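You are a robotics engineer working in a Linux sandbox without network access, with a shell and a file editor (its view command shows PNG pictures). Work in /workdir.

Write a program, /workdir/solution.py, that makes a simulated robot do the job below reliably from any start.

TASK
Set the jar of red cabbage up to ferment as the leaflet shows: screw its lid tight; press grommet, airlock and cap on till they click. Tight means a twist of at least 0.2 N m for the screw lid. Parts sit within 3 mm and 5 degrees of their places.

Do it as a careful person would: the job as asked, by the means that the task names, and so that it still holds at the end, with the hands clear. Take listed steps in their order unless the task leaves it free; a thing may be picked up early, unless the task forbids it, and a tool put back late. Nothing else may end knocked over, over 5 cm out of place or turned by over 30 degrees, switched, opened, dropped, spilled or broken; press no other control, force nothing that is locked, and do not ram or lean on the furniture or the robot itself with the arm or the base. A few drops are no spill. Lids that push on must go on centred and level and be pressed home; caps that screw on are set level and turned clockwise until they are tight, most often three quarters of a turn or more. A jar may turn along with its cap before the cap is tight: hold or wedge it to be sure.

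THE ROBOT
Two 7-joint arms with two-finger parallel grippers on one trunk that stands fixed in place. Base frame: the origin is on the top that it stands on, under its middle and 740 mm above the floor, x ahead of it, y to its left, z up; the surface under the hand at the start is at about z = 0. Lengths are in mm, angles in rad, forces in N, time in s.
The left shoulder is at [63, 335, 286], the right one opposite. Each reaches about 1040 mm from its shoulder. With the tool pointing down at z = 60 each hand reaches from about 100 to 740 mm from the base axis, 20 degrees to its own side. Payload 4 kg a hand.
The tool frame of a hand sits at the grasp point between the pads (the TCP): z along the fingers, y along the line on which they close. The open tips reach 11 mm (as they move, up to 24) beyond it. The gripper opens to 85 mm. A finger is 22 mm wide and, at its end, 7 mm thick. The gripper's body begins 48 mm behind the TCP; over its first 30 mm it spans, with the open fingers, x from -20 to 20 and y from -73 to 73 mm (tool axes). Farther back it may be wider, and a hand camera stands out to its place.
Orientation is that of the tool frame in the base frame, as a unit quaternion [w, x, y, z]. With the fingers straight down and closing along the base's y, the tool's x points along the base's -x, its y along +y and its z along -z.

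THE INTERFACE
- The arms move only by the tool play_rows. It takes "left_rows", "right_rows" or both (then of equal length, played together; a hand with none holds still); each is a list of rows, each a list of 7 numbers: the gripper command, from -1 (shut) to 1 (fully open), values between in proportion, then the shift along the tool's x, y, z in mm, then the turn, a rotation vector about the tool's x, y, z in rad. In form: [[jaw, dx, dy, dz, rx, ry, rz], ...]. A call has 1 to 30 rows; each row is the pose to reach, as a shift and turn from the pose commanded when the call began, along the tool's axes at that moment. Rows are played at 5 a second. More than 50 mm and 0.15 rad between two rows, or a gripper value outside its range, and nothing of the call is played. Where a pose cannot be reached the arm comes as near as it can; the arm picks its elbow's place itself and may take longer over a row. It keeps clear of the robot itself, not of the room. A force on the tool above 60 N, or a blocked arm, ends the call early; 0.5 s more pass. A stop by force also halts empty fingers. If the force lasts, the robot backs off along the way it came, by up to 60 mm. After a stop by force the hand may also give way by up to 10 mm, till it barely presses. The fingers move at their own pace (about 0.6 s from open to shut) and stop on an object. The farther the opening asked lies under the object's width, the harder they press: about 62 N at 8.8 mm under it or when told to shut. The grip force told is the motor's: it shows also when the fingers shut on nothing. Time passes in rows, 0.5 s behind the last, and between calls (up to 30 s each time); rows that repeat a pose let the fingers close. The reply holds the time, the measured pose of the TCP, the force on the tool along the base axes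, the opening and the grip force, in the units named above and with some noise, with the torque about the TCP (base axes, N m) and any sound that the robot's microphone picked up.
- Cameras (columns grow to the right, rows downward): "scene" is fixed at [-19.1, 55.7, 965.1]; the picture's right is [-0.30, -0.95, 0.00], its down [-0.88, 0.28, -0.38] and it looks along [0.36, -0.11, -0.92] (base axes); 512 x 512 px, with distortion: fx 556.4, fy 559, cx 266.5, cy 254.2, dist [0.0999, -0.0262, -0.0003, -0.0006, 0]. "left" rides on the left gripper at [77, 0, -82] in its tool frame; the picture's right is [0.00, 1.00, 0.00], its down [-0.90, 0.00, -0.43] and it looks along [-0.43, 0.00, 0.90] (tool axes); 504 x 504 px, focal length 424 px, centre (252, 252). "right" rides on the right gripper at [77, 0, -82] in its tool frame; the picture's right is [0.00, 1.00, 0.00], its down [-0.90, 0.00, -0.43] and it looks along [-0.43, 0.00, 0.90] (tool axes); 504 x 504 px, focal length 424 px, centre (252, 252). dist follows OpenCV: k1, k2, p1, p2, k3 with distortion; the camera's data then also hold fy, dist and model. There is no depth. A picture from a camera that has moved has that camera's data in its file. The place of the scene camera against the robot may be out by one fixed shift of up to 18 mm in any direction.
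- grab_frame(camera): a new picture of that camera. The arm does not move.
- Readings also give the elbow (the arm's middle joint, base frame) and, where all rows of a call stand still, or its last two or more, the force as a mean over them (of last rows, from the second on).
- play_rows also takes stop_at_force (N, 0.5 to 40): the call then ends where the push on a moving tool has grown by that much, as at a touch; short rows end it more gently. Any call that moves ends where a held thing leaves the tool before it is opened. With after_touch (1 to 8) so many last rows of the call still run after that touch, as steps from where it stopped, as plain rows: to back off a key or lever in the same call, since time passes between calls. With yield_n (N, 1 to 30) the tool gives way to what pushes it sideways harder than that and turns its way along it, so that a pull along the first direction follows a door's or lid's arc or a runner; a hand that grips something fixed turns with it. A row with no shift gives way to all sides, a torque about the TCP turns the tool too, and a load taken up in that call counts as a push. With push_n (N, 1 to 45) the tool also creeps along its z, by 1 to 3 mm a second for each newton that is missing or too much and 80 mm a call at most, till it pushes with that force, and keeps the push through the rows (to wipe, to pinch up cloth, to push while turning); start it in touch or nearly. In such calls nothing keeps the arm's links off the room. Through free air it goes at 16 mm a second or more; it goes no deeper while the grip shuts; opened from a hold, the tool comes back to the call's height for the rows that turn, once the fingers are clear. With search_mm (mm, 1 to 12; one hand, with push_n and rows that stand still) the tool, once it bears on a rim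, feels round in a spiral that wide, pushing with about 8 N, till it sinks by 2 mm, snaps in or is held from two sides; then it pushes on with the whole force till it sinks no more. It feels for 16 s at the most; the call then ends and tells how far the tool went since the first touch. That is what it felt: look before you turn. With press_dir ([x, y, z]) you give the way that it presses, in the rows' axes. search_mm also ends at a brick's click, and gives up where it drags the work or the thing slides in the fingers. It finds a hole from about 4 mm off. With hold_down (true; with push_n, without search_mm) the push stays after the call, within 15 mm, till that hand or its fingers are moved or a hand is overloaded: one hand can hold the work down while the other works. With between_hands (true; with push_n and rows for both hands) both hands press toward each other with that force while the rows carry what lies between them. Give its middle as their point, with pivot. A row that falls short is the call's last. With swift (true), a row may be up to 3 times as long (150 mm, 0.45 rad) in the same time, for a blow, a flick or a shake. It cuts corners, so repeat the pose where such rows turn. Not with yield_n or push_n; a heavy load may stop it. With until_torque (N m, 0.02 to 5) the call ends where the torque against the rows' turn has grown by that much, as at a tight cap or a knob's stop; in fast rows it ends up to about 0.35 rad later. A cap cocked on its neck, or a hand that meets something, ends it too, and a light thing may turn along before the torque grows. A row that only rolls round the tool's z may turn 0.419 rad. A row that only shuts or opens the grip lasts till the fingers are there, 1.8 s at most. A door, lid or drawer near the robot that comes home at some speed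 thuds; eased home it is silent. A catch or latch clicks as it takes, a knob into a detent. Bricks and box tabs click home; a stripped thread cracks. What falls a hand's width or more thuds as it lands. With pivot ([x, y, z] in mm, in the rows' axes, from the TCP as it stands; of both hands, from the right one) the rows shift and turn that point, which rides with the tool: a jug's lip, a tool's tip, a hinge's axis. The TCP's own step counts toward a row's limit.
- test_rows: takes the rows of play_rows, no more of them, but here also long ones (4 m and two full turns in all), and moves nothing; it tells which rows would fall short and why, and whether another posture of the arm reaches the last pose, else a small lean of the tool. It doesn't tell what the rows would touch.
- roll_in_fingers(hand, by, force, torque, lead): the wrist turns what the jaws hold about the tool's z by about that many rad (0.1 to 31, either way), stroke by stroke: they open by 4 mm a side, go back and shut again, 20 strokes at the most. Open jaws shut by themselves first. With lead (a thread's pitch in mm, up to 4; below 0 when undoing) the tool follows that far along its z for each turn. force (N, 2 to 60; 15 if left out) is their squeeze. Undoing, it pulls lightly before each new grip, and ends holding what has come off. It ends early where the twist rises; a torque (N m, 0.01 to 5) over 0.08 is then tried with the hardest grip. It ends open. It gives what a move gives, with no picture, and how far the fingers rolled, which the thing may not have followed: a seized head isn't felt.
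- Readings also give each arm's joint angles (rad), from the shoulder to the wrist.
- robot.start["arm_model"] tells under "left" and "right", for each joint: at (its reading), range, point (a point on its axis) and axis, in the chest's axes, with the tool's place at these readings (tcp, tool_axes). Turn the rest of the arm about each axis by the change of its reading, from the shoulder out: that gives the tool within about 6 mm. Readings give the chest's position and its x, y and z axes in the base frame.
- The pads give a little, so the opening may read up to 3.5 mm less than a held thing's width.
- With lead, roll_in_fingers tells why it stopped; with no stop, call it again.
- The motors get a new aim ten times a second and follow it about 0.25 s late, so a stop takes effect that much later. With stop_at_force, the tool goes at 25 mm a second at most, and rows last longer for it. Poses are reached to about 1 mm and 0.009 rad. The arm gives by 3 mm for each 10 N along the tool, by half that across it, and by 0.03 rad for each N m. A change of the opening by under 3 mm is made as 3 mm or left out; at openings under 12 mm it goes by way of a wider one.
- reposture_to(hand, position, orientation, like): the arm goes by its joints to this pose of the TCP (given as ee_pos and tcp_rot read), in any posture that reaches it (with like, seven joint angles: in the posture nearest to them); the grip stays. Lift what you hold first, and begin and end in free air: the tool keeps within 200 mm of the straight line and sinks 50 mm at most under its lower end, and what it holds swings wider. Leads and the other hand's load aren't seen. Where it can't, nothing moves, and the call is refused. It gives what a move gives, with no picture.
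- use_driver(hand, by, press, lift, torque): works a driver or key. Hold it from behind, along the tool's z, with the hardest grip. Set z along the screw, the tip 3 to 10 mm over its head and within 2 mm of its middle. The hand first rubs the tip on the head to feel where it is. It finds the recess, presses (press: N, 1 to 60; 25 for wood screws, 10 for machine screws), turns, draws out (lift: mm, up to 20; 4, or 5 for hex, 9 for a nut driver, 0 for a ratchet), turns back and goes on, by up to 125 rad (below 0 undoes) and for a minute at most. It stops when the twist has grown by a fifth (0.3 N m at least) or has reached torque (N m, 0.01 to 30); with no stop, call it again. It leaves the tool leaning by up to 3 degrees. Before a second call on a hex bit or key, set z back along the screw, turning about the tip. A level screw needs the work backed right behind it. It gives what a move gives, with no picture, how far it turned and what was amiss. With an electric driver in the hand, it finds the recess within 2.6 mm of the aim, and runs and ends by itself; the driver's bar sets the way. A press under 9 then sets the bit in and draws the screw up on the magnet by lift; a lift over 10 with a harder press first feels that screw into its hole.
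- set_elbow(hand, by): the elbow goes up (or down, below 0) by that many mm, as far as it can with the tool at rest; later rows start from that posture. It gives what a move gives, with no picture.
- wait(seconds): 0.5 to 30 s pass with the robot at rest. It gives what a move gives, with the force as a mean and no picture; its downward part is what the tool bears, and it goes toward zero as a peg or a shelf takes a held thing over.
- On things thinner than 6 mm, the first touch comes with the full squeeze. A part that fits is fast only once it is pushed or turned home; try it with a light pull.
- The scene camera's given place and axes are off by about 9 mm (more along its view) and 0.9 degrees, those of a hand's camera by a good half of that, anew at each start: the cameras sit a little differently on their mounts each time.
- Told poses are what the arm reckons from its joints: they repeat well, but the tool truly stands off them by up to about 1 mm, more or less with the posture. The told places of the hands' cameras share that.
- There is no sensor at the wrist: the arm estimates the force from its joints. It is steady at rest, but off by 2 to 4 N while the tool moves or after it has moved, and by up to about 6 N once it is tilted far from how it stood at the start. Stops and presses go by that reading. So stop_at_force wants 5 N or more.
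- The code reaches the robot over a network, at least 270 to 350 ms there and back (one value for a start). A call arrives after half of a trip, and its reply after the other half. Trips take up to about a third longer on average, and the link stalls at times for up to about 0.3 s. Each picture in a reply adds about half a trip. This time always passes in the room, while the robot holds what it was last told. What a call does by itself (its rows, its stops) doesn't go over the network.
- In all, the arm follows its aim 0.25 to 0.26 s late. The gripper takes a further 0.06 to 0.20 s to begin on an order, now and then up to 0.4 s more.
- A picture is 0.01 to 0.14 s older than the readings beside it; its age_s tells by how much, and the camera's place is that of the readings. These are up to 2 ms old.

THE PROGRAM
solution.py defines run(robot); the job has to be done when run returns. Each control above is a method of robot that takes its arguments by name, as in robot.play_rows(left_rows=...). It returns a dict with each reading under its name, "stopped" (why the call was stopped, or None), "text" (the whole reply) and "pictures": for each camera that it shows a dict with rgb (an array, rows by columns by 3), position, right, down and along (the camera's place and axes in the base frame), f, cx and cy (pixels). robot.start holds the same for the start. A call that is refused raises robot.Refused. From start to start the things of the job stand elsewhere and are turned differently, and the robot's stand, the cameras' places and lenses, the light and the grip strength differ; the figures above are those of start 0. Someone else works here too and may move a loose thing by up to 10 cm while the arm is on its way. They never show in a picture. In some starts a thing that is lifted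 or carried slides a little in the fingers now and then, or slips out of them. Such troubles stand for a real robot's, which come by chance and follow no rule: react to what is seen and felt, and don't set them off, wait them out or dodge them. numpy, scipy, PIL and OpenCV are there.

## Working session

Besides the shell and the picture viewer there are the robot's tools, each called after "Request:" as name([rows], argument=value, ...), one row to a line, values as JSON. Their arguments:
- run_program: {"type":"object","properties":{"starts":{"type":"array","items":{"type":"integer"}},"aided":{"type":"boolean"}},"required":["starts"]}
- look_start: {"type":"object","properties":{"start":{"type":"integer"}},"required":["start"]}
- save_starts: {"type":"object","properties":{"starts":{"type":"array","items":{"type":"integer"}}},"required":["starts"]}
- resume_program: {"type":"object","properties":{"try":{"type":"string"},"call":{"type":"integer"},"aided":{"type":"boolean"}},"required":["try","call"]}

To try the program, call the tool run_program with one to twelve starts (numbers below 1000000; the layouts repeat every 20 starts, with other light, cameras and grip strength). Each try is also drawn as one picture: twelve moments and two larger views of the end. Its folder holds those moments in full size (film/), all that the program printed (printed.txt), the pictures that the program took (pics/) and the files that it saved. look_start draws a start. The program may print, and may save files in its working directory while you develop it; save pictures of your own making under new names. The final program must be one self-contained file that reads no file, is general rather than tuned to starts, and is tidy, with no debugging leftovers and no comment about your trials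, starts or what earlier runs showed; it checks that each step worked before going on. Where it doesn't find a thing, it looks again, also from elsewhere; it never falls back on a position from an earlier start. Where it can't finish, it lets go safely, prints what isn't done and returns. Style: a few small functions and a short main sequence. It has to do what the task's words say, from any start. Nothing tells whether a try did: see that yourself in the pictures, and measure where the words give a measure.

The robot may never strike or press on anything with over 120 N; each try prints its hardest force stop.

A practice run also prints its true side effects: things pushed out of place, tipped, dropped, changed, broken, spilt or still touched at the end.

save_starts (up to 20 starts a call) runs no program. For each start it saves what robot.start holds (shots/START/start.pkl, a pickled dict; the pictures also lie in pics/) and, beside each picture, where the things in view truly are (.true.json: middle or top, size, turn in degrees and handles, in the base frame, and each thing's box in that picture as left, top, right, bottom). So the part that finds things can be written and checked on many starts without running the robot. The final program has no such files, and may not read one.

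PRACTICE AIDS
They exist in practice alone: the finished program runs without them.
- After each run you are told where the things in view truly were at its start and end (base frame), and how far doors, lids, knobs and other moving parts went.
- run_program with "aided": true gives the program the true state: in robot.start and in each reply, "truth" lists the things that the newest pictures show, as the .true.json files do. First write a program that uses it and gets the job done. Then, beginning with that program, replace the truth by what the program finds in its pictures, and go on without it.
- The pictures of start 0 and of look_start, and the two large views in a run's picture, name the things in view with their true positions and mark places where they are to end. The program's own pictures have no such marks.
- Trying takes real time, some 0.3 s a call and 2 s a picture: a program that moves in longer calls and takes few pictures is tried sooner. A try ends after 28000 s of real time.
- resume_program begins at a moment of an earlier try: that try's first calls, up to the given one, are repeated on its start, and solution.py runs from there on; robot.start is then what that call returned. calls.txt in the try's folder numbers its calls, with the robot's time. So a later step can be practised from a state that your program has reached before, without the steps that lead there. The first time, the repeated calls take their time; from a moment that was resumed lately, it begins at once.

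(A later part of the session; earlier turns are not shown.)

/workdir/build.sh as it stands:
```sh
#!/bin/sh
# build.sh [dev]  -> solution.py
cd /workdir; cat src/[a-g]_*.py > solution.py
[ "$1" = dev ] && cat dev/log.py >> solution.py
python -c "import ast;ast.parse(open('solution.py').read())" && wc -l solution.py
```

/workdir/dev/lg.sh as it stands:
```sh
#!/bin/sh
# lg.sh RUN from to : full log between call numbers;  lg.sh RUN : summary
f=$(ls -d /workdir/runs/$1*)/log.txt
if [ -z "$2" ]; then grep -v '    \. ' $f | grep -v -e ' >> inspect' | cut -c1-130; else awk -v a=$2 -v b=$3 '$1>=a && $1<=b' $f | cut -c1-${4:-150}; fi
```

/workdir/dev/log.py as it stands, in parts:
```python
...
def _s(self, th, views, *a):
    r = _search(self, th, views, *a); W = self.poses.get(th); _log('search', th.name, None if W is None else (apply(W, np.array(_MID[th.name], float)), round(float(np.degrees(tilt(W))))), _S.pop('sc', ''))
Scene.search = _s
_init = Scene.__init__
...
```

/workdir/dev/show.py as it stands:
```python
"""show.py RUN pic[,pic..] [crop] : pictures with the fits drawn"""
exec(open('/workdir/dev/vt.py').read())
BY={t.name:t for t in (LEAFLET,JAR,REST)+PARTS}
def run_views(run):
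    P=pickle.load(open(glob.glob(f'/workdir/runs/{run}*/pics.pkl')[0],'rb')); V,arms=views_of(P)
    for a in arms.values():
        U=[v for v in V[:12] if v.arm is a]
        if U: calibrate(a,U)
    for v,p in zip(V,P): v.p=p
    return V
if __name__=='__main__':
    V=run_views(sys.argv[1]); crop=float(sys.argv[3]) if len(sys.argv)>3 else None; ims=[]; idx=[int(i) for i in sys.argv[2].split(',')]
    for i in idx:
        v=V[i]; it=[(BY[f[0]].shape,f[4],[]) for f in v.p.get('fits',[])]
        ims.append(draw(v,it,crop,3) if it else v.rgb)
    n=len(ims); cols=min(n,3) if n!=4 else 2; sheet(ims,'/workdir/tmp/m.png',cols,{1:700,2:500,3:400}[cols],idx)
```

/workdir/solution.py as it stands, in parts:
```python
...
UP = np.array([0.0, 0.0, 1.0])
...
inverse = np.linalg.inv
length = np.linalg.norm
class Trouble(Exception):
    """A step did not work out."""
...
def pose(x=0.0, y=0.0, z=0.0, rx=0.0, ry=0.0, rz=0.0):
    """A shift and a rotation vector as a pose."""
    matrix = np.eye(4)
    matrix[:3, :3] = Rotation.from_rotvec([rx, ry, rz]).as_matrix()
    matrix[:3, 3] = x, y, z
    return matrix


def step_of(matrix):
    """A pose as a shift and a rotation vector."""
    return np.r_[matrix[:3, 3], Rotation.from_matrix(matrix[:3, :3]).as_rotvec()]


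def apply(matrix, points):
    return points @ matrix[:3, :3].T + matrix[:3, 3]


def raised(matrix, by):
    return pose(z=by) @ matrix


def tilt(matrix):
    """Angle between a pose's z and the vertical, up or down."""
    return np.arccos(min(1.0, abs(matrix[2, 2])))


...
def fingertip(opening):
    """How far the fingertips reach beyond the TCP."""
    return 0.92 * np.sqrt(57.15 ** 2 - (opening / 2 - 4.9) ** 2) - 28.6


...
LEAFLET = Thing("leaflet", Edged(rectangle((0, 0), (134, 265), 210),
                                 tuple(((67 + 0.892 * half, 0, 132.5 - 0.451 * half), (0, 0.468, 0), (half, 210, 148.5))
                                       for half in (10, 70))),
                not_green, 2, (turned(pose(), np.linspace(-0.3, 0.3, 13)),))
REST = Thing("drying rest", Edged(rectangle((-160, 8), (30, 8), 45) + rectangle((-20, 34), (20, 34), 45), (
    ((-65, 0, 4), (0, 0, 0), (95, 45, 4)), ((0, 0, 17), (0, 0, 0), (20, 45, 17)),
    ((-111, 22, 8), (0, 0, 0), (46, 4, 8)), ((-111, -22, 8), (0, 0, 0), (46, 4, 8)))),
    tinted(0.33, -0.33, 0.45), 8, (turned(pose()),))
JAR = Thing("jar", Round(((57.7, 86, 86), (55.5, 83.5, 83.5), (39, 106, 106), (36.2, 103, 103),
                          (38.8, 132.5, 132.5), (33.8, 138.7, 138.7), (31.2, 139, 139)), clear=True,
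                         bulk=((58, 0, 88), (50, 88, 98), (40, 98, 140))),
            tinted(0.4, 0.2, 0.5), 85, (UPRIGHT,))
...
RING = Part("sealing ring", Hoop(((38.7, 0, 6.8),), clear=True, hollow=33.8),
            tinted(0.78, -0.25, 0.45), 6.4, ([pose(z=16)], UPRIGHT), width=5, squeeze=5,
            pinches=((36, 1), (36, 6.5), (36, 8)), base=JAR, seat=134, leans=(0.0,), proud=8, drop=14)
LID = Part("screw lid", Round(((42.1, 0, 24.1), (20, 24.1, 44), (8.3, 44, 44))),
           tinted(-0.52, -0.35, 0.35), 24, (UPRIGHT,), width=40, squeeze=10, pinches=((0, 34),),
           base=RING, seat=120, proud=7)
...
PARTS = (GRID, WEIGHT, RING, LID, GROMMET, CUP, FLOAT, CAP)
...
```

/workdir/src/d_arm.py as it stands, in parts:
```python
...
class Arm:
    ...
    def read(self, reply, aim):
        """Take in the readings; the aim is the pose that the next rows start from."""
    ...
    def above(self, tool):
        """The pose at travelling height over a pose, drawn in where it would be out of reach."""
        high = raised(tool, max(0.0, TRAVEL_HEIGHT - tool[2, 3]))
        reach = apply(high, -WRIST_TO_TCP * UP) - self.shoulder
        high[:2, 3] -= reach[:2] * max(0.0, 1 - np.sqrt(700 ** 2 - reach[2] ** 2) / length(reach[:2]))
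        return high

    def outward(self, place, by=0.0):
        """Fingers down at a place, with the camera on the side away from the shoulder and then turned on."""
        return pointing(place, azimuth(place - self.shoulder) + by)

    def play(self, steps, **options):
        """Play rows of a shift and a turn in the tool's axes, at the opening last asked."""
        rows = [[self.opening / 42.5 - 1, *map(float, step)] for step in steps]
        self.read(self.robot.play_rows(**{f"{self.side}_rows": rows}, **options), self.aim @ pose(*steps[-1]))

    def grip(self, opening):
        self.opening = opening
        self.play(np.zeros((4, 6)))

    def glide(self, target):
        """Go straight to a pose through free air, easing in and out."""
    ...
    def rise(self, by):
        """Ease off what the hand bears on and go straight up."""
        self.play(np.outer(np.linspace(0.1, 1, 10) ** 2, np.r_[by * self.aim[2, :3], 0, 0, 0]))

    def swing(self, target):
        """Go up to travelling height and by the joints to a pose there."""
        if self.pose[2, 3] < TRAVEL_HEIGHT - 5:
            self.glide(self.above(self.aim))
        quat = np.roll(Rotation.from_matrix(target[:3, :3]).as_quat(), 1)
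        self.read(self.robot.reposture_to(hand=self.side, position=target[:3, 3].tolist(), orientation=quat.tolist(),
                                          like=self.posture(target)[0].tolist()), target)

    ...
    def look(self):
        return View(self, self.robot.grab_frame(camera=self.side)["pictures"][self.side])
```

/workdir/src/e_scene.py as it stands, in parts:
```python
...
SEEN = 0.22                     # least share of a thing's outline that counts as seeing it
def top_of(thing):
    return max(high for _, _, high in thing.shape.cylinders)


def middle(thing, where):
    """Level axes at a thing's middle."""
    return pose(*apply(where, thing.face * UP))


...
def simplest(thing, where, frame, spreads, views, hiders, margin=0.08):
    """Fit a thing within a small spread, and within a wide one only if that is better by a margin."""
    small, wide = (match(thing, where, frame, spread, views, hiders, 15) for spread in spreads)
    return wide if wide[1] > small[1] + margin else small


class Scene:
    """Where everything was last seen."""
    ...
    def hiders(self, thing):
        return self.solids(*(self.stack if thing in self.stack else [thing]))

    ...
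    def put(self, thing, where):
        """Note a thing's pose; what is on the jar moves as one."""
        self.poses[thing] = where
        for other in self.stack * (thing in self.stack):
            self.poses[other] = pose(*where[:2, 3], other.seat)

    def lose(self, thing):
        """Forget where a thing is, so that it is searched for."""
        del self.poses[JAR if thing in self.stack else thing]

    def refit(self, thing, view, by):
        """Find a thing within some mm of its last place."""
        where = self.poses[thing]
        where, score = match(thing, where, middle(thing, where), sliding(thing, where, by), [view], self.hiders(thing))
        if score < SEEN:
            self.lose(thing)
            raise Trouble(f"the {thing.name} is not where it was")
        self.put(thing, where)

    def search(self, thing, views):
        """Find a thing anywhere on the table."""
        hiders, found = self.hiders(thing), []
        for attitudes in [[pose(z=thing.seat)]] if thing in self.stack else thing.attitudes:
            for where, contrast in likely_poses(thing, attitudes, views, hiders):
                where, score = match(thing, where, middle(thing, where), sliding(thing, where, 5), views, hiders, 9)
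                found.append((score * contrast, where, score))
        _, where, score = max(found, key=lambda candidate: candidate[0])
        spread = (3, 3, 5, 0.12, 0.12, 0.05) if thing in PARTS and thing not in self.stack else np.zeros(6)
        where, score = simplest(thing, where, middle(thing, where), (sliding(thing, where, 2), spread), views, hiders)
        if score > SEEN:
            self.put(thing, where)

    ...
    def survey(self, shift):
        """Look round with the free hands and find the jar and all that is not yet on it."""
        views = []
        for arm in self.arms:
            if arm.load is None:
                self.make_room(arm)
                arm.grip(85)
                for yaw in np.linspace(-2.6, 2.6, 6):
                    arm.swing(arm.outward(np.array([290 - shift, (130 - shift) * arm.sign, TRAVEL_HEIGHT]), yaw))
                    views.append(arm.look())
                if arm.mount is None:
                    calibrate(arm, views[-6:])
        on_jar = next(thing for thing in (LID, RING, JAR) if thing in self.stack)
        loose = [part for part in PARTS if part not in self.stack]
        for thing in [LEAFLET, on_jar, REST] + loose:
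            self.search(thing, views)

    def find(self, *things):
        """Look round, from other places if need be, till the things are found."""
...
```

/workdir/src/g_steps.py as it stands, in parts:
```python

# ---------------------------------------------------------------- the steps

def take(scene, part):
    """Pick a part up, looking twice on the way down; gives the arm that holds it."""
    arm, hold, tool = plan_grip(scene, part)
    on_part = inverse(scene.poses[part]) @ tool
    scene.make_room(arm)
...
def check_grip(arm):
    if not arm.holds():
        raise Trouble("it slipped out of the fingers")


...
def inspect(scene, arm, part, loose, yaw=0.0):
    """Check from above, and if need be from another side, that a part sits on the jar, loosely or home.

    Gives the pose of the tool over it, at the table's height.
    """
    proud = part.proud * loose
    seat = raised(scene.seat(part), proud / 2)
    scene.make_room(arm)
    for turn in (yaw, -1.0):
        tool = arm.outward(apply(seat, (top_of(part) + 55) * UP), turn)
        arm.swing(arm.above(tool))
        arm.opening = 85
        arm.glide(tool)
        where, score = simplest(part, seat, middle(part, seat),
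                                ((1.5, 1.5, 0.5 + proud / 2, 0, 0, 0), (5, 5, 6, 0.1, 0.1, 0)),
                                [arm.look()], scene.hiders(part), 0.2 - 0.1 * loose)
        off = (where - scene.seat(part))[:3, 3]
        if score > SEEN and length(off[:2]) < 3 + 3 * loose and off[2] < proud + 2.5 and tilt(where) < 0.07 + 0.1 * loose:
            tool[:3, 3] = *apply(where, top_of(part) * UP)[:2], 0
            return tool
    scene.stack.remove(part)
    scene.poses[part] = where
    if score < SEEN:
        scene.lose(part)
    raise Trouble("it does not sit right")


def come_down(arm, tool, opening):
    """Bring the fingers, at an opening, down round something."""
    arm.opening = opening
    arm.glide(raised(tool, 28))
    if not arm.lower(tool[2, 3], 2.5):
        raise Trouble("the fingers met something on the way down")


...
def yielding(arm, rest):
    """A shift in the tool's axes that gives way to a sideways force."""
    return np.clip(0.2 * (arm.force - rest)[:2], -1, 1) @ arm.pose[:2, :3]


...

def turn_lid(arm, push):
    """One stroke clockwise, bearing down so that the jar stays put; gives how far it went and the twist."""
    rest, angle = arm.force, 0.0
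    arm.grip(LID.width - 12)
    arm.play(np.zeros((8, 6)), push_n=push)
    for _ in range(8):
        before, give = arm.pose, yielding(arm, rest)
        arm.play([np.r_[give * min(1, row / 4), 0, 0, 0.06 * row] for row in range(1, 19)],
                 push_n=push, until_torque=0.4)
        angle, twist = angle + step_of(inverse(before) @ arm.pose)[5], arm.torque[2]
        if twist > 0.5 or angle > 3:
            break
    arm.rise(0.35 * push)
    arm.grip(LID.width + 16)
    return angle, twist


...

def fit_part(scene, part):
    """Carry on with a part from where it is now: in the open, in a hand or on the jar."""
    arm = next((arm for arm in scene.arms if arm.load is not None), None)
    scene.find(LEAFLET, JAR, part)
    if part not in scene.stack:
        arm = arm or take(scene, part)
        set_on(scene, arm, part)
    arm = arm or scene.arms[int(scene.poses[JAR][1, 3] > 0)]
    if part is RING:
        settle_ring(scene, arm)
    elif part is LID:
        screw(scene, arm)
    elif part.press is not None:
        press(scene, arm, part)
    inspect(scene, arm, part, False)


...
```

```bash
cd /workdir && dev/lg.sh 028_start2 250 287 150 | cut -c1-4,5-10,15-150 | sed 's/  */ /g; s/play //'; echo; dev/lg.sh 028_start3 | grep -v search | tail -n +22 | head -22
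```

```text
250 664 r [323.1 10.2 167. ] F [-3.3 -1.3 -1.2] Tz -0.33 w 38.7 q [-0.8 1.1] push the torque grew by the amount asked;
251 665 r [322.4 9.8 167.1] F [-5.2 -2.5 -1.3] Tz -0.19 w 38.7 q [-0.8 1.1] push the torque grew by the amount asked;
252 666 r [321.8 10.4 166.7] F [-4.6 -1.8 1.3] Tz -0.18 w 38.7 q [-0.8 1.1] push the torque grew by the amount asked;
253 667 r [321.4 10.6 166.7] F [-4.7 -2.8 -1.7] Tz 0.19 w 38.7 q [-0.8 1.1] push the torque grew by the amount asked;
254 668 r [321.1 10.7 167.1] F [-4.7 -0.8 -0.7] Tz -0.28 w 38.4 q [-0.8 1.1] push the torque grew by the amount asked;
255 669 r [320.7 10.6 167.1] F [-3.8 -0.8 -3. ] Tz -0.07 w 38.4 q [-0.8 1.1] push the torque grew by the amount asked;
256 672 r [321. 10.4 175.4] F [ -0.5 -0.6 -11.6] Tz 0.08 w 38.4 q [-0.8 1.1] 
257 675 r [321. 10.2 175.8] F [-3.2 1.4 -1. ] Tz 0.01 w 56.8 q [-0.8 1.1] 
258 678 r [320.9 11.1 180.4] F [-2.2 0.1 -2. ] Tz 0.04 w 56.3 q [-0.9 1.2] 
259 679 r [326.5 13.2 173.9] F [-0.2 1.6 -2.8] Tz 0.05 w 56.3 q [-0.9 1.2] 
260 681 r [324.8 10. 174.5] F [-5. -5.3 0.8] Tz 0.02 w 38.7 q [-0.9 1.2] 
261 684 r [325.1 9.2 167. ] F [ -9. -17.6 38.9] Tz 0.29 w 38.7 q [-0.9 1.2] push 
262 685 r [319.7 12.8 167.1] F [-4.2 -0.2 -0.9] Tz 0.07 w 38.7 q [-0.8 1.1] push the torque grew by the amount asked;
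263 687 r [318.8 13.8 167. ] F [-5.4 0.4 -3. ] Tz 0.04 w 38.7 q [-0.8 1.1] push the torque grew by the amount asked;
264 688 r [318.7 13.5 167. ] F [-3.7 -0.5 -1.9] Tz -0.25 w 38.7 q [-0.8 1.1] push the torque grew by the amount asked;
265 689 r [318.6 13.2 167. ] F [-2.7 -2. -2.7] Tz -0.01 w 38.7 q [-0.8 1.1] push the torque grew by the amount asked;
266 690 r [318.2 13. 167.1] F [-4.4 -1.6 0. ] Tz -0.34 w 38.4 q [-0.8 1.1] push the torque grew by the amount asked;
267 691 r [318.2 12.6 167.1] F [-0.9 1.5 -3.1] Tz 0.04 w 38.4 q [-0.8 1. ] push the torque grew by the amount asked;
268 692 r [317.9 12.3 167. ] F [-4.5 -1.2 -2.1] Tz -0.19 w 38.4 q [-0.8 1. ] push the torque grew by the amount asked;
269 694 r [318. 12.1 167.1] F [-2.5 -0.7 -1.3] Tz -0.23 w 38.4 q [-0.8 1. ] push the torque grew by the amount asked;
270 696 r [317.5 12.3 175.3] F [ -1.6 0.7 -13.3] Tz -0.02 w 37.1 q [-0.8 1. ] 
271 699 r [317.8 11.8 175.2] F [-1.8 -0.1 -3.5] Tz 0.02 w 56.0 q [-0.8 1. ] 
272 702 r [318. 12.5 180.6] F [-1.4 -0.1 -3.7] Tz 0.07 w 56.0 q [-0.9 1.2] 
273 704 r [326.5 13.4 173.6] F [-2.2 0.4 -2.2] Tz -0.08 w 56.0 q [-0.9 1.2] 
274 706 r [326.9 9.8 174.2] F [-2.2 -5.7 -0.8] Tz 0.07 w 32.3 q [-0.9 1.2] 
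275 707 r [330.9 7.2 168.4] F [ 0.6 -0.5 -3.5] Tz 0.04 w 28.0 q [-0.8 1.2] push the held thing left the tool; the co
276 709 r [332.1 4.2 169. ] F [-3. -5.8 1.6] Tz 0.12 w 20.0 q [-0.8 1.1] push the torque grew by the amount asked;
277 710 r [333.4 3.3 168.1] F [-2. -2.6 1.4] Tz 0.15 w 24.3 q [-0.8 1. ] push the torque grew by the amount asked;
278 712 r [335. 1.6 168.2] F [-2.8 -2.4 2.9] Tz 0.04 w 24.3 q [-0.7 0.9] push the torque grew by the amount asked;
279 713 r [335.9 0. 168.2] F [-1.9 -1.5 2. ] Tz 0.05 w 24.3 q [-0.7 0.8] push the torque grew by the amount asked;
280 715 r [336.3 -1. 168.2] F [-2.2 -2.8 1.1] Tz 0.09 w 24.3 q [-0.7 0.7] push the torque grew by the amount asked;
281 716 r [337.1 -3.8 167.9] F [ 0.1 -3.6 1.2] Tz 0.04 w 28.5 q [-0.6 0.6] push the torque grew by the amount asked;
282 718 r [337.2 -5.8 167.7] F [-3. -0.9 -0.2] Tz 0.04 w 28.5 q [-0.6 0.6] push the torque grew by the amount asked;
283 719 r [336.8 -8.6 167.6] F [-1. -2. 1.8] Tz 0.03 w 28.8 q [-0.6 0.5] push the torque grew by the amount asked;
284 722 r [336.9 -8.3 180.5] F [-2.4 -0.6 -2.3] Tz 0.06 w 28.5 q [-0.6 0.5] 
285 724 r [337.8 -8.9 180.2] F [-2. -2.1 -1.1] Tz 0.09 w 56.3 q [-0.6 0.5] 
286 727 r [337.8 -8.1 179.9] F [-1.2 0.2 -2.6] Tz -0.02 w 56.3 q [-0.8 1.3] 
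287 729 r [326.8 14.6 173.6] F [-2.5 1.1 -3.4] Tz 0.01 w 56.3 q [-0.8 1.2] 
287 729 crew it did not come tight

 89   258 fit pic24 sealing ring 0.85/84/86 moved [-0.4  0.2  0.8] tilt 0.0 err [-0.7  0.9  0.3] true [336.0, 10.0, 239.0] tilt 0
 89   258 fit pic24 jar 0.44 moved [ 0.3 -0.7  0. ] tilt 0.0 err [-0.6  0.7  0. ] true [301.0, 64.0, 70.0] tilt 0
 91   261 fit pic25 sealing ring 0.76/75/76 moved [-0.  -0.   0.1] tilt 0.5 err [-0.7  0.7  0.4] true [301.0, 65.0, 158.0] tilt 0
 97   272 >> settle_ring  right
101   279 fit pic26 sealing ring 0.89/89/90 moved [ 0.   0.6 -3.8] tilt 0.0 err [-0.5  0.2  0.4] true [301.0, 65.0, 137.0] tilt 0
115   313 fit pic27 sealing ring 0.79/78/78 moved [0.1 0.5 0.5] tilt 0.0 err [-0.4  1.1  0.7] true [301.0, 64.0, 137.0] tilt 0
115   313 >> take  screw lid
120   332 fit pic28 screw lid 0.69 moved [ 0.6 -0.2  0. ] tilt 0.0 err [-0.3  1.   0. ] true [173.0, -60.0, 22.0] tilt 0
122   334 fit pic29 screw lid 0.64 moved [-0.2 -0.1  0. ] tilt 0.0 err [-0.4  0.9  0. ] true [173.0, -60.0, 22.0] tilt 0
126   343 >> set_on  left screw lid
129   348 fit pic30 screw lid 0.62/61/66 moved [ 0.6 -0.1 -0.2] tilt 0.5 err [-0.5  0.5 -0.2] true [248.0, 79.0, 228.0] tilt 0
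129   348 fit pic30 sealing ring 0.59 moved [0.9 0.1 0. ] tilt 0.0 err [0.3 0.8 0.2] true [301.0, 64.0, 137.0] tilt 0
131   351 fit pic31 screw lid 0.61/60/64 moved [ 0.1 -0.   0.1] tilt 0.0 err [-0.9  0.3  0.2] true [302.0, 65.0, 179.0] tilt 0
135   360 >> screw  left
139   368 fit pic32 screw lid 0.69/68/71 moved [-0.4  0.9  3.7] tilt 0.0 err [-0.1  0.7  1.2] true [301.0, 65.0, 148.0] tilt 0
205   542 !! screw it did not come tight
206   545 >> screw  right
211   564 fit pic33 screw lid 0.74/10/73 moved [ 3.   9.1 -2.6] tilt 0.6 err [-0.5  0.7  0.9] true [305.0, 73.0, 142.0] tilt 0
215   578 fit pic34 screw lid 0.68/21/67 moved [ 4.3  8.4 -1.6] tilt 0.1 err [0.5 0.1 1.9] true [305.0, 73.0, 142.0] tilt 0
215   578 !! inspect it does not sit right
215   578 !! screw it does not sit right
216   581 >> take  screw lid
```

```bash
cd /workdir && dev/lg.sh 028_start2 208 249 150 | cut -c1-4,5-10,15-150 | sed 's/  */ /g; s/play //; s/the torque grew.*/TQ/'; cat dev/e6.py dev/e7.py; cat runs/013_start0/printed.txt | cut -c1-220 | head -30
```

```text
208 573 r [326.2 13.8 173.8] F [-1.4 1.2 -2.2] Tz -0.01 w 56.3 q [-0. 1.7] stop 
209 575 r [326.2 13.8 174.2] F [-2.3 0.2 -1. ] Tz -0.01 w 39.7 q [-0. 1.7] 
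210 577 r [326.2 13.8 174.1] F [-4.5 -2.6 12.3] Tz -0.02 w 39.7 q [-0. 1.7] push 
211 582 r [326. 13.6 173.4] F [-6. -1.8 12.3] Tz 0.05 w 39.7 q [0.2 0.7] push 
212 586 r [325.1 13.4 172.5] F [-2.6 -3.3 10.5] Tz 0.04 w 39.7 q [ 0.5 -0.2] push 
213 590 r [325.4 13.9 171.6] F [-4.8 0.3 14. ] Tz 0.01 w 39.2 q [ 0.7 -1.2] push 
214 593 r [325.4 13.8 171.6] F [-2.8 2.3 5.2] Tz 0.0 w 39.2 q [ 0.7 -1.2] 
215 596 r [325.4 13.9 171.6] F [-4.2 0.1 -1.7] Tz -0.02 w 56.3 q [ 0.7 -1.2] 
216 599 r [324.3 11.5 167.5] F [-0.5 0.3 -1.3] Tz 0.14 w 56.3 q [-1. 1.1] 
217 600 r [325.7 13.2 174.6] F [-1.9 -0.4 -1.9] Tz -0.03 w 56.3 q [-1. 1.2] 
218 602 r [325.9 13.6 174.8] F [-1.4 0.9 -1.8] Tz -0.05 w 39.7 q [-1. 1.2] 
219 605 r [326. 13.8 168.1] F [-5.2 -9.1 39.6] Tz -0.08 w 39.7 q [-1. 1.1] push 
220 610 r [325.7 13.4 167.3] F [-4.7 -7.1 39.6] Tz 0.06 w 39.7 q [-0.7 0.3] push 
221 614 r [324.7 13.9 166.6] F [-3.4 1.1 -3.1] Tz -0.01 w 39.7 q [-0.4 -0.6] push TQ
222 615 r [324.6 13.8 166.7] F [-2.7 0.6 -1.4] Tz -0.25 w 39.7 q [-0.4 -0.6] push TQ
223 617 r [324.3 14.3 166.8] F [-3.1 -0.3 -2. ] Tz -0.28 w 39.7 q [-0.4 -0.6] push TQ
224 618 r [324.3 15. 166.9] F [-2. -0.1 2. ] Tz 0.13 w 39.7 q [-0.3 -0.7] push TQ
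225 619 r [324.6 15.5 166.8] F [-3.7 1.2 -2.6] Tz -0.26 w 39.2 q [-0.3 -0.7] push TQ
226 620 r [324.8 15.2 166.9] F [-5. -2.7 -1.9] Tz -0.12 w 38.7 q [-0.3 -0.7] push TQ
227 621 r [324.5 15.5 166.8] F [-3.6 0.4 -0.7] Tz -0.14 w 38.4 q [-0.3 -0.7] push TQ
228 624 r [324.5 15.6 174.7] F [ -1.4 -0.7 -12.6] Tz -0.09 w 38.4 q [-0.3 -0.7] 
229 627 r [324.4 15.4 175. ] F [-0.1 1.6 -1.2] Tz 0.08 w 55.7 q [-0.3 -0.7] 
230 630 r [324.6 15.5 180.5] F [-3.2 1.4 -2. ] Tz 0.07 w 55.7 q [-0.9 1.2] 
231 631 r [326.5 13.9 174.1] F [-1.8 0.4 -1.2] Tz 0.09 w 55.7 q [-0.9 1.2] 
232 633 r [325.6 11.8 174.5] F [-4.4 -3.1 -0.4] Tz 0.08 w 39.7 q [-0.9 1.2] 
233 636 r [325.5 12. 166.7] F [ -8.5 -11.7 38.4] Tz -0.11 w 39.7 q [-0.9 1.2] push 
234 637 r [324.9 11.1 166.9] F [-3.4 -1. -4. ] Tz 0.07 w 39.7 q [-0.9 1.2] push TQ
235 638 r [323.4 11.9 167. ] F [-4.4 -1.5 -2.8] Tz -0.2 w 39.2 q [-0.9 1.1] push TQ
236 640 r [323.3 11.7 167. ] F [-2.3 -2.3 -0.1] Tz -0.19 w 38.7 q [-0.8 1.1] push TQ
237 641 r [322.9 12.1 166.9] F [-2.3 -2.6 -1.1] Tz -0.21 w 38.7 q [-0.8 1.1] push TQ
238 642 r [321.9 12.4 166.9] F [-5. -3. -1.5] Tz -0.19 w 38.7 q [-0.8 1.1] push TQ
239 643 r [321.7 12.8 167. ] F [-3.1 0.2 -2.7] Tz -0.02 w 38.7 q [-0.8 1.1] push TQ
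240 644 r [320.8 13.1 166.8] F [-3.8 -2.5 -1.1] Tz -0.11 w 38.7 q [-0.8 1.1] push TQ
241 646 r [320.2 13.4 166.9] F [-3.6 0.3 -0.4] Tz -0.22 w 38.7 q [-0.8 1.1] push TQ
242 648 r [320.8 12.7 175. ] F [ -1.9 0.8 -13.5] Tz -0.05 w 38.7 q [-0.8 1.1] 
243 651 r [320.7 12.8 175. ] F [-1.3 1.5 -0.8] Tz -0.01 w 56.8 q [-0.8 1.1] 
244 654 r [320.9 13. 180.6] F [-2.4 -1.8 -2.1] Tz 0.04 w 56.8 q [-0.9 1.2] 
245 656 r [325.9 14.3 174.1] F [-2. -1.5 -2.4] Tz 0.12 w 56.8 q [-0.9 1.2] 
246 658 r [325. 11.5 173.8] F [-5.2 -5.6 0.5] Tz 0.09 w 39.7 q [-0.9 1.2] 
247 660 r [325.2 10.4 167. ] F [ -6.8 -16.3 36.9] Tz 0.03 w 39.7 q [-0.9 1.2] push 
248 661 r [323.6 10. 166.7] F [-5.4 -1.8 0.3] Tz 0.0 w 39.7 q [-0.9 1.2] push TQ
249 662 r [323.1 10.4 166.8] F [-3.2 -3.1 -2.2] Tz 0.0 w 39.2 q [-0.9 1.2] push TQ
def run(robot):
    sh={'last':dict(robot.start)}
    L=Arm(robot,'left',sh); R=Arm(robot,'right',sh)
    J=np.array([268,-102,70.]); g=np.array([301,-233,28+tipz(40)])
    park(L)
    qswing(R,[g[0],g[1],320],outward(R,g,2.4)); R.jaw=jaw(62)
    R.move(g+[0,0,50]);fine(R,g)
    rep=R.grip(32); say(R,'grip',rep)
    R.move([g[0],g[1],230]); snap(R,'r0'); tr(R,'lid')
    p=np.array([J[0],J[1],g[2]+155])
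    qswing(R,p+[0,0,20],outward(R,p,2.8)); fine(R,p); snap(R,'r1'); tr(R,'lid')
    rep=lower(R,45,6,3); say(R,'down',rep); snap(R,'r2'); tr(R,'lid')
    for i in range(7):
        rep=R.play([[R.jaw,0,0,0,0,0,0.16*k] for k in range(1,6)],push_n=8,until_torque=0.3)
        say(R,'turn q7=%.2f'%R.g('joint angles')[6],rep)
        T=things(R.look()); print('    ',[(T[n]['centre'],T[n]['yaw'],T[n]['tilt']) for n in ('screw lid','jar of red cabbage')])
        if rep['stopped']: break
    print(rep['text'][:300])
    snap(R,'r3')
def run(robot):
    sh={'last':dict(robot.start)}
    L=Arm(robot,'left',sh); R=Arm(robot,'right',sh)
    def st():
        T=things(R.look()); return [(T[n]['centre'],T[n]['yaw']) for n in ('screw lid','jar of red cabbage')]
    R.jaw=jaw(52)
    p=np.array([268,-102,170.])
    qswing(R,p+[0,0,50],outward(R,p,1.0)); fine(R,p)
    R.grip(28)
    R.play([[R.jaw,0,0,0,0,0,-0.1*k] for k in (1,2,3,4,4)])
    rep=R.play([[R.jaw,0,0,0,0,0,0]]*8,push_n=35); say(R,'push',rep); print(st())
    for i in range(22):
        rep=R.play([[R.jaw,0,0,0,0,0,a] for a in ((0.05,0.1,0.15,0.2,0.2,0.2) if i<2 else (0.025,0.05,0.05,0.05))],push_n=35)
        print('q7=%.3f'%R.g('joint angles')[6],R.p[2],R.F,R.g('ft_torque')[2],st() if i%2 else '',rep['stopped'] or '',[l for l in rep['text'].split('\n') if not l.startswith(('left_','right','chest','clock'))])
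    R.grip(60); R.move(R.p+[0,0,50]); R.grip(85); snap(R,'r3'); tr(R,'lid','jar')
push p [ 267.1 -101.8  169.6] F [-7.2 -6.8 35.5] Tz 0.07 w 39.9 gf 61.8  
[([268.0, -102.0, 143.0], -114.0), ([268.0, -102.0, 70.0], -90.0)]
q7=1.164 168.8 [-6.7 -7.  35.3] -0.01   []
q7=0.977 168.3 [-6.8 -7.1 34.9] 0.02 [([268.0, -102.0, 142.0], -137.0), ([268.0, -102.0, 70.0], -90.0)]  []
q7=0.929 168.2 [-6.7 -7.  34.7] 0.08   []
q7=0.887 167.9 [-6.9 -6.5 34.8] 0.08 [([268.0, -102.0, 142.0], -143.0), ([268.0, -102.0, 70.0], -90.0)]  []
q7=0.848 167.4 [-7.3 -6.8 34.1] 0.22   []
q7=0.817 167.0 [-6.4 -7.4 34.8] 0.61 [([268.0, -102.0, 142.0], -146.0), ([268.0, -102.0, 70.0], -90.0)]  []
q7=0.784 166.9 [-6.6 -8.3 36.8] 1.01   []
q7=0.733 166.7 [-8.  -6.4 36.4] 0.89 [([268.0, -101.0, 142.0], -150.0), ([268.0, -101.0, 70.0], -91.0)]  []
q7=0.677 166.6 [-8.1 -3.4 35.4] 0.81   []
q7=0.646 166.6 [-7.6 -4.3 35.3] 1.18 [([268.0, -100.0, 142.0], -152.0), ([268.0, -100.0, 70.0], -93.0)]  []
q7=0.597 166.7 [-6.9 -2.8 35. ] 1.11   []
q7=0.548 166.7 [-7.2 -2.9 35.3] 1.0 [([268.0, -99.0, 142.0], -154.0), ([268.0, -99.0, 70.0], -95.0)]  []
q7=0.490 166.5 [-8.2 -3.6 35.7] 0.81   []
q7=0.450 166.5 [-7.5 -3.1 35.6] 0.99 [([268.0, -99.0, 142.0], -154.0), ([268.0, -99.0, 70.0], -95.0)]  []
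q7=0.412 166.5 [-7.4 -2.6 35.6] 1.26   []
q7=0.346 166.7 [-5.3 -0.3 34.8] 0.43 [([270.0, -97.0, 142.0], -158.0), ([270.0, -97.0, 70.0], -98.0)]  []
q7=0.300 166.7 [-3.9  0.  34. ] 0.74   []
q7=0.274 166.7 [-2.2 -1.9 33.8] 1.51 [([271.0, -97.0, 142.0], -161.0), ([271.0, -97.0, 70.0], -102.0)]  []
q7=0.223 166.7 [-5.1 -1.4 36.6] 1.27   []
q7=0.182 166.8 [-2.6 -3.3 36.3] 1.57 [([271.0, -97.0, 142.0], -166.0), ([271.0, -97.0, 70.0], -106.0)]  []
q7=0.136 166.8 [-2.4 -3.4 34. ] 1.46   []
q7=0.072 166.7 [-3.9 -2.  36.1] 1.05 [([271.0, -97.0, 142.0], -173.0), ([271.0, -97.0, 70.0], -112.0)]  []
move right [269.3 -97.9 216.8] err [ 1.2  3.8 14.2] None
   true screw lid [271.0, -97.0, 142.0] yaw -173.0 tilt 0 [120.0, 164.0]
   true jar of red cabbage [271.0, -97.0, 70.0] yaw -112.0 tilt 0 [0.0, 140.0]
```

```bash
cd /workdir
python - <<'E'
def sub(f,a,b,n=1):
    s=open(f).read(); assert a in s,(f,a); open(f,'w').write(s.replace(a,b,n))
s=open('src/g_steps.py').read()
a=s.index('def turn_lid'); b=s.index('def fit_part')
s=s[:a]+'''def bears_twist(arm):
    """Turn on in small steps; tells whether the lid stands a twist well over the one asked."""
    arm.bear_down(LID_PUSH)
    for _ in range(6):
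        arm.play(np.outer((0.5, 1, 1, 1), (0, 0, 0, 0, 0, 0.035)), push_n=LID_PUSH)
        if arm.torque[2] > LID_TWIST:
            return True
    return False


def turn_lid(arm):
    """Half a turn clockwise, bearing down so that the jar stays put; tells whether the lid came tight."""
    rest = arm.force
    arm.bear_down(LID_PUSH)
    for _ in range(3):
        give = yielding(arm, rest)
        stopped = arm.play([np.r_[give * min(1, row / 4), 0, 0, 0.05 * row] for row in range(1, 21)],
                           push_n=LID_PUSH, until_torque=0.4)
        if (stopped or arm.torque[2] > LID_TWIST) and bears_twist(arm):
            return True
    return False


def screw(scene, arm):
    """Screw the lid tight, stroke by stroke."""
    tool = raised(inspect(scene, arm, LID, True, 1.7), LID.seat + 32 + fingertip(LID.width))
    for _ in range(6):
        come_down(arm, tool, LID.width + 16)
        arm.grip(LID.width - 12)
        check_grip(arm)
        tight = turn_lid(arm)
        arm.bear_down(1)
        arm.grip(LID.width + 16)
        arm.rise(30)
        if tight:
            return
        angle = step_of(inverse(tool) @ arm.pose)[5] % (2 * np.pi)
        arm.play(np.linspace(0, (0, 0, 0, 0, 0, -angle), 13)[1:])
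    raise Trouble("it did not come tight")


'''+s[b:]
a=s.index('    proud = part.proud * loose'); b=s.index('def come_down')
s=s[:a]+'''    proud = part.proud * loose
    spreads = (1.5, 1.5, 0.5 + proud / 2, 0, 0, 0), (5, 5, 6, 0.1, 0.1, 0)
    for turn in (yaw, -1.0):
        if turn != yaw:
            scene.lose(JAR)
            scene.find(JAR)
        tool = arm.outward(apply(scene.seat(part), (top_of(part) + proud + 55) * UP), turn)
        scene.make_room(arm)
        arm.swing(arm.above(tool))
        arm.opening = 85
        arm.glide(tool)
        view = arm.look()
        if LID in scene.stack[:-1]:
            scene.refit(LID, view, 6)
        seat = raised(scene.seat(part), proud / 2)
        where, score = simplest(part, seat, middle(part, seat), spreads, [view], scene.hiders(part), 0.2 - 0.1 * loose)
        off = (where - scene.seat(part))[:3, 3]
        if score > SEEN and length(off[:2]) < 3 + 3 * loose and off[2] < proud + 2.5 and tilt(where) < 0.07 + 0.1 * loose:
            tool[:3, 3] = *apply(where, top_of(part) * UP)[:2], 0
            return tool
    if loose or part.proud == 0:
        scene.stack.remove(part)
        scene.poses[part] = where
        if score < SEEN:
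            scene.lose(part)
    raise Trouble("it does not sit right")


'''+s[b:]
s=s.replace('# ---------------------------------------------------------------- the steps\n','''# ---------------------------------------------------------------- the steps

LID_PUSH = 36.0
LID_TWIST = 0.55                # N m, leaving room for the error of the reading

''')
open('src/g_steps.py','w').write(s)
sub('src/d_arm.py','''        """Play rows of a shift and a turn in the tool's axes, at the opening last asked."""
        rows = [[self.opening / 42.5 - 1, *map(float, step)] for step in steps]
        self.read(self.robot.play_rows(**{f"{self.side}_rows": rows}, **options), self.aim @ pose(*steps[-1]))
''','''        """Play rows of a shift and a turn in the tool's axes, at the opening last asked; tells of a stop."""
        rows = [[self.opening / 42.5 - 1, *map(float, step)] for step in steps]
        reply = self.robot.play_rows(**{f"{self.side}_rows": rows}, **options)
        self.read(reply, self.aim @ pose(*steps[-1]))
        return bool(reply["stopped"])

    def bear_down(self, force):
        self.play(np.zeros((8, 6)), push_n=force)
        self.aim = self.pose
''')
sub('src/e_scene.py','''        on_jar = next(thing for thing in (LID, RING, JAR) if thing in self.stack)
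        loose = [part for part in PARTS if part not in self.stack]
        for thing in [LEAFLET, on_jar, REST] + loose:
            self.search(thing, views)
''','''        self.search(LEAFLET, views)
        any(self.search(thing, views) for thing in (LID, RING, JAR) if thing in self.stack)
        for thing in (REST, *PARTS):
            if thing not in self.stack:
                self.search(thing, views)
''')
sub('src/e_scene.py','''        """Find a thing anywhere on the table."""''','''        """Look for a thing anywhere on the table; tells whether it was found."""''')
sub('src/e_scene.py','''            self.put(thing, where)

    def make_room''','''            self.put(thing, where)
        return score > SEEN

    def make_room''')
sub('src/e_scene.py','''        del self.poses[JAR if thing in self.stack else thing]''','''        for lost in self.stack if thing in self.stack else [thing]:
            self.poses.pop(lost, None)''')
sub('dev/log.py',"_S.pop('sc', ''))\n","_S.pop('sc', '')); return r\n")
E
cat >> dev/log.py <<'E'
# RESUME = number of parts already on the jar when a try is resumed
import os
def _resume(n, skip):
    global PARTS_TODO
    init = Scene.__init__
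    def i(self, robot):
        init(self, robot); self.stack = [JAR] + list(PARTS[:n])
        for a in self.arms:
            a.opening = float(a.width)
            if a.pose[2, 3] < 280: a.rise(40)
    Scene.__init__ = i
    fp = fit_part
    globals()['fit_part'] = lambda scene, part: None if part in PARTS[:skip] else fp(scene, part)
E
cat > dev/res.sh <<'E'
#!/bin/sh
# res.sh N SKIP : dev build that begins with N parts on the jar and skips the first SKIP parts
cd /workdir; ./build.sh dev >/dev/null; echo "_resume($1, $2)" >> solution.py; python -c "import solution"
E
chmod +x dev/res.sh; dev/res.sh 4 3; sed -n 133,137p runs/028_start3/calls.txt
```

```text
133 355.9 s play_rows
134 357.8 s play_rows
135 359.5 s play_rows
136 361.7 s play_rows
137 366.0 s reposture_to
```

Request:
resume_program(try="runs/028_start3", call=135, aided=true)

```text
start 3: the program ran to its end; ended at 839 s after 159 calls; force stops 0; side effects: none; picture: runs/029_start3/film.png
truly, at the start (base frame, mm): jar of red cabbage middle [301.0, 64.0, 70.0], turned -95.0 degrees; press grid middle [403.0, -177.0, 16.0], turned -14.0 degrees; stoneware weight middle [305.0, -236.0, 13.0], turned 117.0 degrees; sealing ring middle [256.0, 210.0, 19.0], turned -89.0 degrees; float middle [30.0, 125.0, 17.0], turned 179.0 degrees; screw lid middle [173.0, -60.0, 22.0], turned 178.0 degrees; grommet middle [367.0, 185.0, 36.0], turned -89.0 degrees; airlock cup middle [272.0, 357.0, 18.0], turned -53.0 degrees; airlock cap middle [192.0, 56.0, 8.0], turned 24.0 degrees; leaflet middle [518.0, 166.0, 133.0], turned -88.0 degrees; drying rest middle [301.0, 211.0, 17.0], turned -89.0 degrees; leaflet middle [721.0, 230.0, 133.0], turned 90.0 degrees; knurled nut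 middle [255.0, -440.0, 205.0], turned -90.0 degrees
truly, at the end (base frame, mm): jar of red cabbage middle [301.0, 66.0, 70.0], turned -96.0 degrees; float middle [30.0, 125.0, 17.0], turned 179.0 degrees; screw lid middle [301.0, 66.0, 142.0], turned -10.0 degrees; grommet middle [368.0, 186.0, 36.0], turned -91.0 degrees; airlock cup middle [272.0, 357.0, 18.0], turned -53.0 degrees; airlock cap middle [192.0, 56.0, 8.0], turned 24.0 degrees; drying rest middle [304.0, 214.0, 17.0], turned -91.0 degrees; leaflet middle [518.0, 166.0, 133.0], turned -88.0 degrees; leaflet middle [721.0, 230.0, 133.0], turned 90.0 degrees
grommet: the grip did not take
grommet: the grip did not take
grommet: the grip did not take
grommet: the grip did not take
Not done from this on: grommet
```

```bash
cd /workdir; dev/lg.sh 029 30 100 150 | grep -v search | cut -c1-4,5-10,15-150 | sed 's/  */ /g; s/play //; s/the torque grew.*/TQ/' | tail -n +18
```

```text
 47 514 r [299.4 65.6 170.8] F [ -3. -10.7 36.3] Tz 0.17 w 39.9 q [-0.8 1.2] push 
 48 519 r [300.7 66.3 170.2] F [-2.5 -8.3 34.9] Tz 0.21 w 39.9 q [-0.5 0.4] push 
 49 524 r [301.4 66. 169.5] F [ 0.3 -5.7 35.5] Tz 0.22 w 39.9 q [-0.3 -0.4] push 
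 50 529 r [301.8 64.8 168.8] F [ 1.1 -9.2 35.9] Tz 0.23 w 39.9 q [ 0. -1.3] push 
 51 532 r [301.5 64.6 169. ] F [ 6.1 -0.5 1.2] Tz 0.24 w 39.9 q [ 0. -1.3] push 
 52 534 r [301.7 64.9 168.8] F [ 0.7 -0.5 1.2] Tz 0.17 w 56.7 q [ 0. -1.3] 
 53 537 r [298.6 63.7 199.4] F [ 0.7 0.2 -0.3] Tz -0.07 w 56.7 q [ 0. -1.3] 
 54 540 r [298.8 63. 199. ] F [-0.5 -1.6 0.3] Tz 0.11 w 56.7 q [-0.9 1.2] 
 55 542 r [300.1 65. 201.3] F [ 1.7 -0.5 1.7] Tz 0.05 w 56.7 q [-0.9 1.2] 
 56 545 r [300.3 64.9 173.5] F [ 1.5 -2.4 2.8] Tz 0.1 w 56.7 q [-0.9 1.2] stop 
 57 547 r [300.5 65.4 173.7] F [2.9 0.2 2.4] Tz 0.03 w 39.7 q [-0.9 1.2] 
 58 549 r [300.6 65.4 169.1] F [ 0.8 -6. 36.8] Tz -0.03 w 38.9 q [-0.9 1.2] push 
 59 556 r [300.5 65.3 168.6] F [ 0.2 -2.3 35.1] Tz 0.14 w 38.9 q [-0.6 0.4] push 
 60 561 r [300.6 65.3 167.7] F [ 0.8 -4. 35.4] Tz 0.2 w 38.9 q [-0.4 -0.5] push 
 61 566 r [300.8 65.2 167.3] F [ 2.1 -2.3 37.8] Tz 0.24 w 38.9 q [-0.1 -1.3] push 
 62 568 r [299.3 63.4 167.8] F [4.3 4.8 2.7] Tz 0.2 w 38.9 q [-0.1 -1.3] push 
 63 570 r [299.3 63.1 167.6] F [ 1.5 -0.2 1. ] Tz 0.17 w 56.7 q [-0.1 -1.3] 
 64 573 r [299.2 62.7 201.3] F [ 0.4 -0.6 0.9] Tz 0.11 w 56.7 q [-0.1 -1.3] 
 65 577 r [299. 62.3 201.2] F [ 0.7 -3.1 0.3] Tz 0.21 w 56.7 q [-0.9 1.2] 
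 66 578 r [299.7 65.2 201.6] F [ 1.4 -1.1 1.4] Tz 0.11 w 56.7 q [-0.9 1.2] 
 67 581 r [300.2 65.4 173. ] F [ 0.4 -1.9 2.2] Tz 0.03 w 56.7 q [-0.9 1.2] stop 
 68 583 r [300.4 65.5 173.6] F [ 0.9 -2.2 3.1] Tz 0.03 w 39.7 q [-0.9 1.2] 
 69 586 r [300.1 65.5 169.2] F [ -1. -11. 36.8] Tz 0.16 w 38.9 q [-0.9 1.2] push 
 70 589 r [299.9 66.1 167.7] F [ 1.5 -1.7 4.5] Tz 0.14 w 38.9 q [-0.8 0.8] push TQ
 71 591 r [299.9 66.2 167.6] F [ -1.8 -11.1 36. ] Tz 0.11 w 38.9 q [-0.8 0.8] push 
 72 593 r [299.9 66.3 167.6] F [ -2.6 -10.3 34. ] Tz 0.25 w 38.9 q [-0.8 0.8] push 
 73 594 r [299.9 66.4 167.5] F [ -2.4 -11.4 35.9] Tz 0.47 w 38.9 q [-0.8 0.7] push 
 74 596 r [299.8 66.5 167.4] F [ -2.6 -10. 37.1] Tz 0.8 w 38.9 q [-0.7 0.7] push 
 75 599 r [300. 66.6 167.4] F [2.1 1.1 1.5] Tz 0.32 w 38.9 q [-0.7 0.7] push 
 76 600 r [300. 66.5 168.2] F [ 1.4 -0.2 1. ] Tz 0.18 w 55.6 q [-0.7 0.7] 
 77 603 r [299.8 66.5 199.2] F [-0.7 -0.9 0.8] Tz -0.01 w 55.6 q [-0.8 0.7] 
 77 603 nspect right screw lid 
 78 606 r [300.5 66.4 341.5] F [ 1.5 -1.1 0.7] Tz 0.16 w 55.6 q [-0.8 0.8] 
 79 609 repo r [300.6 63.6 340.6] F [ 0.1 -1.9 2.5] Tz 0.13 w 55.6 q [-0. -0.] 
 80 612 r [300.9 63. 218.9] F [ 0.9 -1.9 2.3] Tz 0.12 w 85.3 q [-0. -0.] 
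 81 612 pic13 screw lid 0.71/71/73 moved [-0.7 3. 0.8] tilt 0.0 err [-0.7 0.5 0.8] true [301.0, 66.0, 142.0] tilt 0
 81 612 urvey 
 82 614 r [300.4 63.1 339.8] F [ 0.6 -1.5 -0.1] Tz 0.09 w 85.3 q [-0.1 -0. ] 
 83 620 repo r [ 279.6 -600. 380.4] F [1.8 0.4 0.4] Tz 0.05 w 85.3 q [0.1 0. ] 
 84 622 l [279.6 599.9 380. ] F [ 1.1 -2.2 1. ] Tz -0.24 w 85.3 q [0. 0.] 
 85 630 repo l [289.9 129.8 340. ] F [2.6 0.5 1. ] Tz -0.18 w 85.3 q [-0.6 2.6] 
 87 635 repo l [290. 130.3 339.9] F [ 1.9 -1.4 0.8] Tz -0.15 w 85.3 q [-0.6 1.6] 
 89 639 repo l [289.7 130.2 339.6] F [ 0.7 -0.9 0.7] Tz -0.08 w 85.3 q [-0.6 0.5] 
 91 644 repo l [289.9 130.6 340.1] F [ 0.7 -1.2 0.9] Tz -0.18 w 85.3 q [-0.6 -0.5] 
 93 648 repo l [289.8 130.3 340.5] F [ 0. -1. 0.6] Tz -0.22 w 85.3 q [-0.6 -1.6] 
 95 653 repo l [290. 130.1 339.8] F [ 0.8 -0.5 0.9] Tz -0.08 w 85.3 q [-0.5 -2.6] 
 97 662 repo l [279.7 600.3 380.2] F [ 1.2 -0.9 0.9] Tz -0.15 w 85.3 q [0. 0.] 
 98 664 r [ 279.8 -600.1 380.3] F [1.9 0.5 0.1] Tz 0.05 w 85.3 q [0.1 0. ] 
 99 672 repo r [ 290.5 -129.7 340.1] F [ 2.5 -1.4 0.4] Tz 0.15 w 85.3 q [-0.4 -2.6] 
```

```bash
cd /workdir && dev/lg.sh 029 112 135 150 | cut -c1-4,5-10,11-150 | sed 's/  */ /g; s/play //; s/the torque grew.*/TQ/' ; python dev/show.py 029 27,28 
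```

```text
112 730 . r [300.3 66.1 219. ] F [1. 0.1 1.4] Tz 0.15 w 85.3 q [-0. -1.] 
113 730 fit pic26 screw lid 0.63/63/67 moved [0.1 0.2 0.9] tilt 0.0 err [-0.5 0.5 0.9] true [301.0, 66.0, 142.0] tilt 0
113 730 >> take grommet
114 733 . r [300.2 66. 340.1] F [ 0.7 -1.4 0.7] Tz 0.01 w 85.3 q [-0. -1.] 
115 739 . repo r [ 280.1 -599.6 380.2] F [ 1.3 -0.6 0.5] Tz 0.07 w 85.3 q [0.1 0. ] 
116 746 . repo l [366.7 182.3 339.9] F [1.8 0.9 0.1] Tz 0.03 w 85.3 q [-0.1 -2.3] 
117 749 . l [366.1 182.4 141.9] F [ 1. -1.1 0.8] Tz -0.11 w 40.3 q [ 0. -2.5] 
118 749 fit pic27 grommet 0.47 moved [-0.6 -2.5 0. ] tilt 3.9 err [ 0.7 -0.5 -8.6] true [367.0, 185.0, 36.0] tilt 0
119 752 . l [365.8 179.9 82. ] F [ 0.4 -0.9 1.1] Tz 0.06 w 40.3 q [ 0.1 -2.5] 
120 752 fit pic28 grommet 0.34 moved [ 0.6 -1. 0. ] tilt 3.9 err [ 1.4 -1.5 -8.6] true [367.0, 185.0, 36.0] tilt 0
121 754 . l [366.3 178.5 80.4] F [-0.3 0.7 1.4] Tz -0.01 w 40.3 q [ 0.1 -2.5] 
122 756 . l [366.7 178.4 52.6] F [ 1.1 -0.6 3.2] Tz 0.02 w 40.7 q [ 0.1 -2.6] stop 
123 758 . l [366.7 178.4 52.6] F [ 1.6 -0.5 0.6] Tz 0.03 w 39.9 q [ 0.1 -2.6] 
124 760 . l [366.8 178.6 52.5] F [ 1.9 -0.9 0.4] Tz 0.03 w 40.3 q [ 0.1 -2.6] 
124 760 !! take the grip did not take
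125 763 . l [365.8 179.1 112. ] F [ 1.2 -1.3 0. ] Tz -0.18 w 40.3 q [ 0. -2.5] 
125 763 >> take grommet
126 767 . l [366.7 179. 340.3] F [ 0.8 -0.4 -0.4] Tz -0.04 w 40.3 q [ 0. -2.3] 
127 774 . repo l [280. 599.8 380.3] F [ 2.3 -1.4 0.2] Tz -0.18 w 40.3 q [ 0. -0.] 
128 780 . repo r [366.4 183.8 339.6] F [ 0.3 -0.1 0.3] Tz 0.15 w 85.3 q [-0. 0.5] 
129 783 . r [366.6 183.3 140.8] F [ 1. -1.4 4.6] Tz 0.17 w 40.3 q [-0. 0.5] 
130 783 fit pic29 grommet 0.43 moved [-0.1 0.5 0. ] tilt 3.9 err [ 0.3 -2. -8.6] true [368.0, 186.0, 36.0] tilt 0
131 785 . r [366.6 183.5 81.2] F [ 0.7 -1.1 0.8] Tz 0.13 w 40.3 q [-0. 0.4] 
132 785 fit pic30 grommet 0.36 moved [ 0.4 -1.5 0. ] tilt 3.9 err [ 0.7 -3.4 -8.6] true [368.0, 186.0, 36.0] tilt 0
133 787 . r [366.9 182.2 79.2] F [ 1. -0.8 0.8] Tz 0.09 w 40.3 q [-0. 0.4] 
134 790 . r [366.9 181.4 50.6] F [-0.9 -0.1 2.1] Tz 0.2 w 40.3 q [-0. 0.4] stop 
135 792 . r [367.1 182.4 51.5] F [ 1.5 -0.4 1.3] Tz 0.28 w 39.9 q [-0. 0.4] 
```

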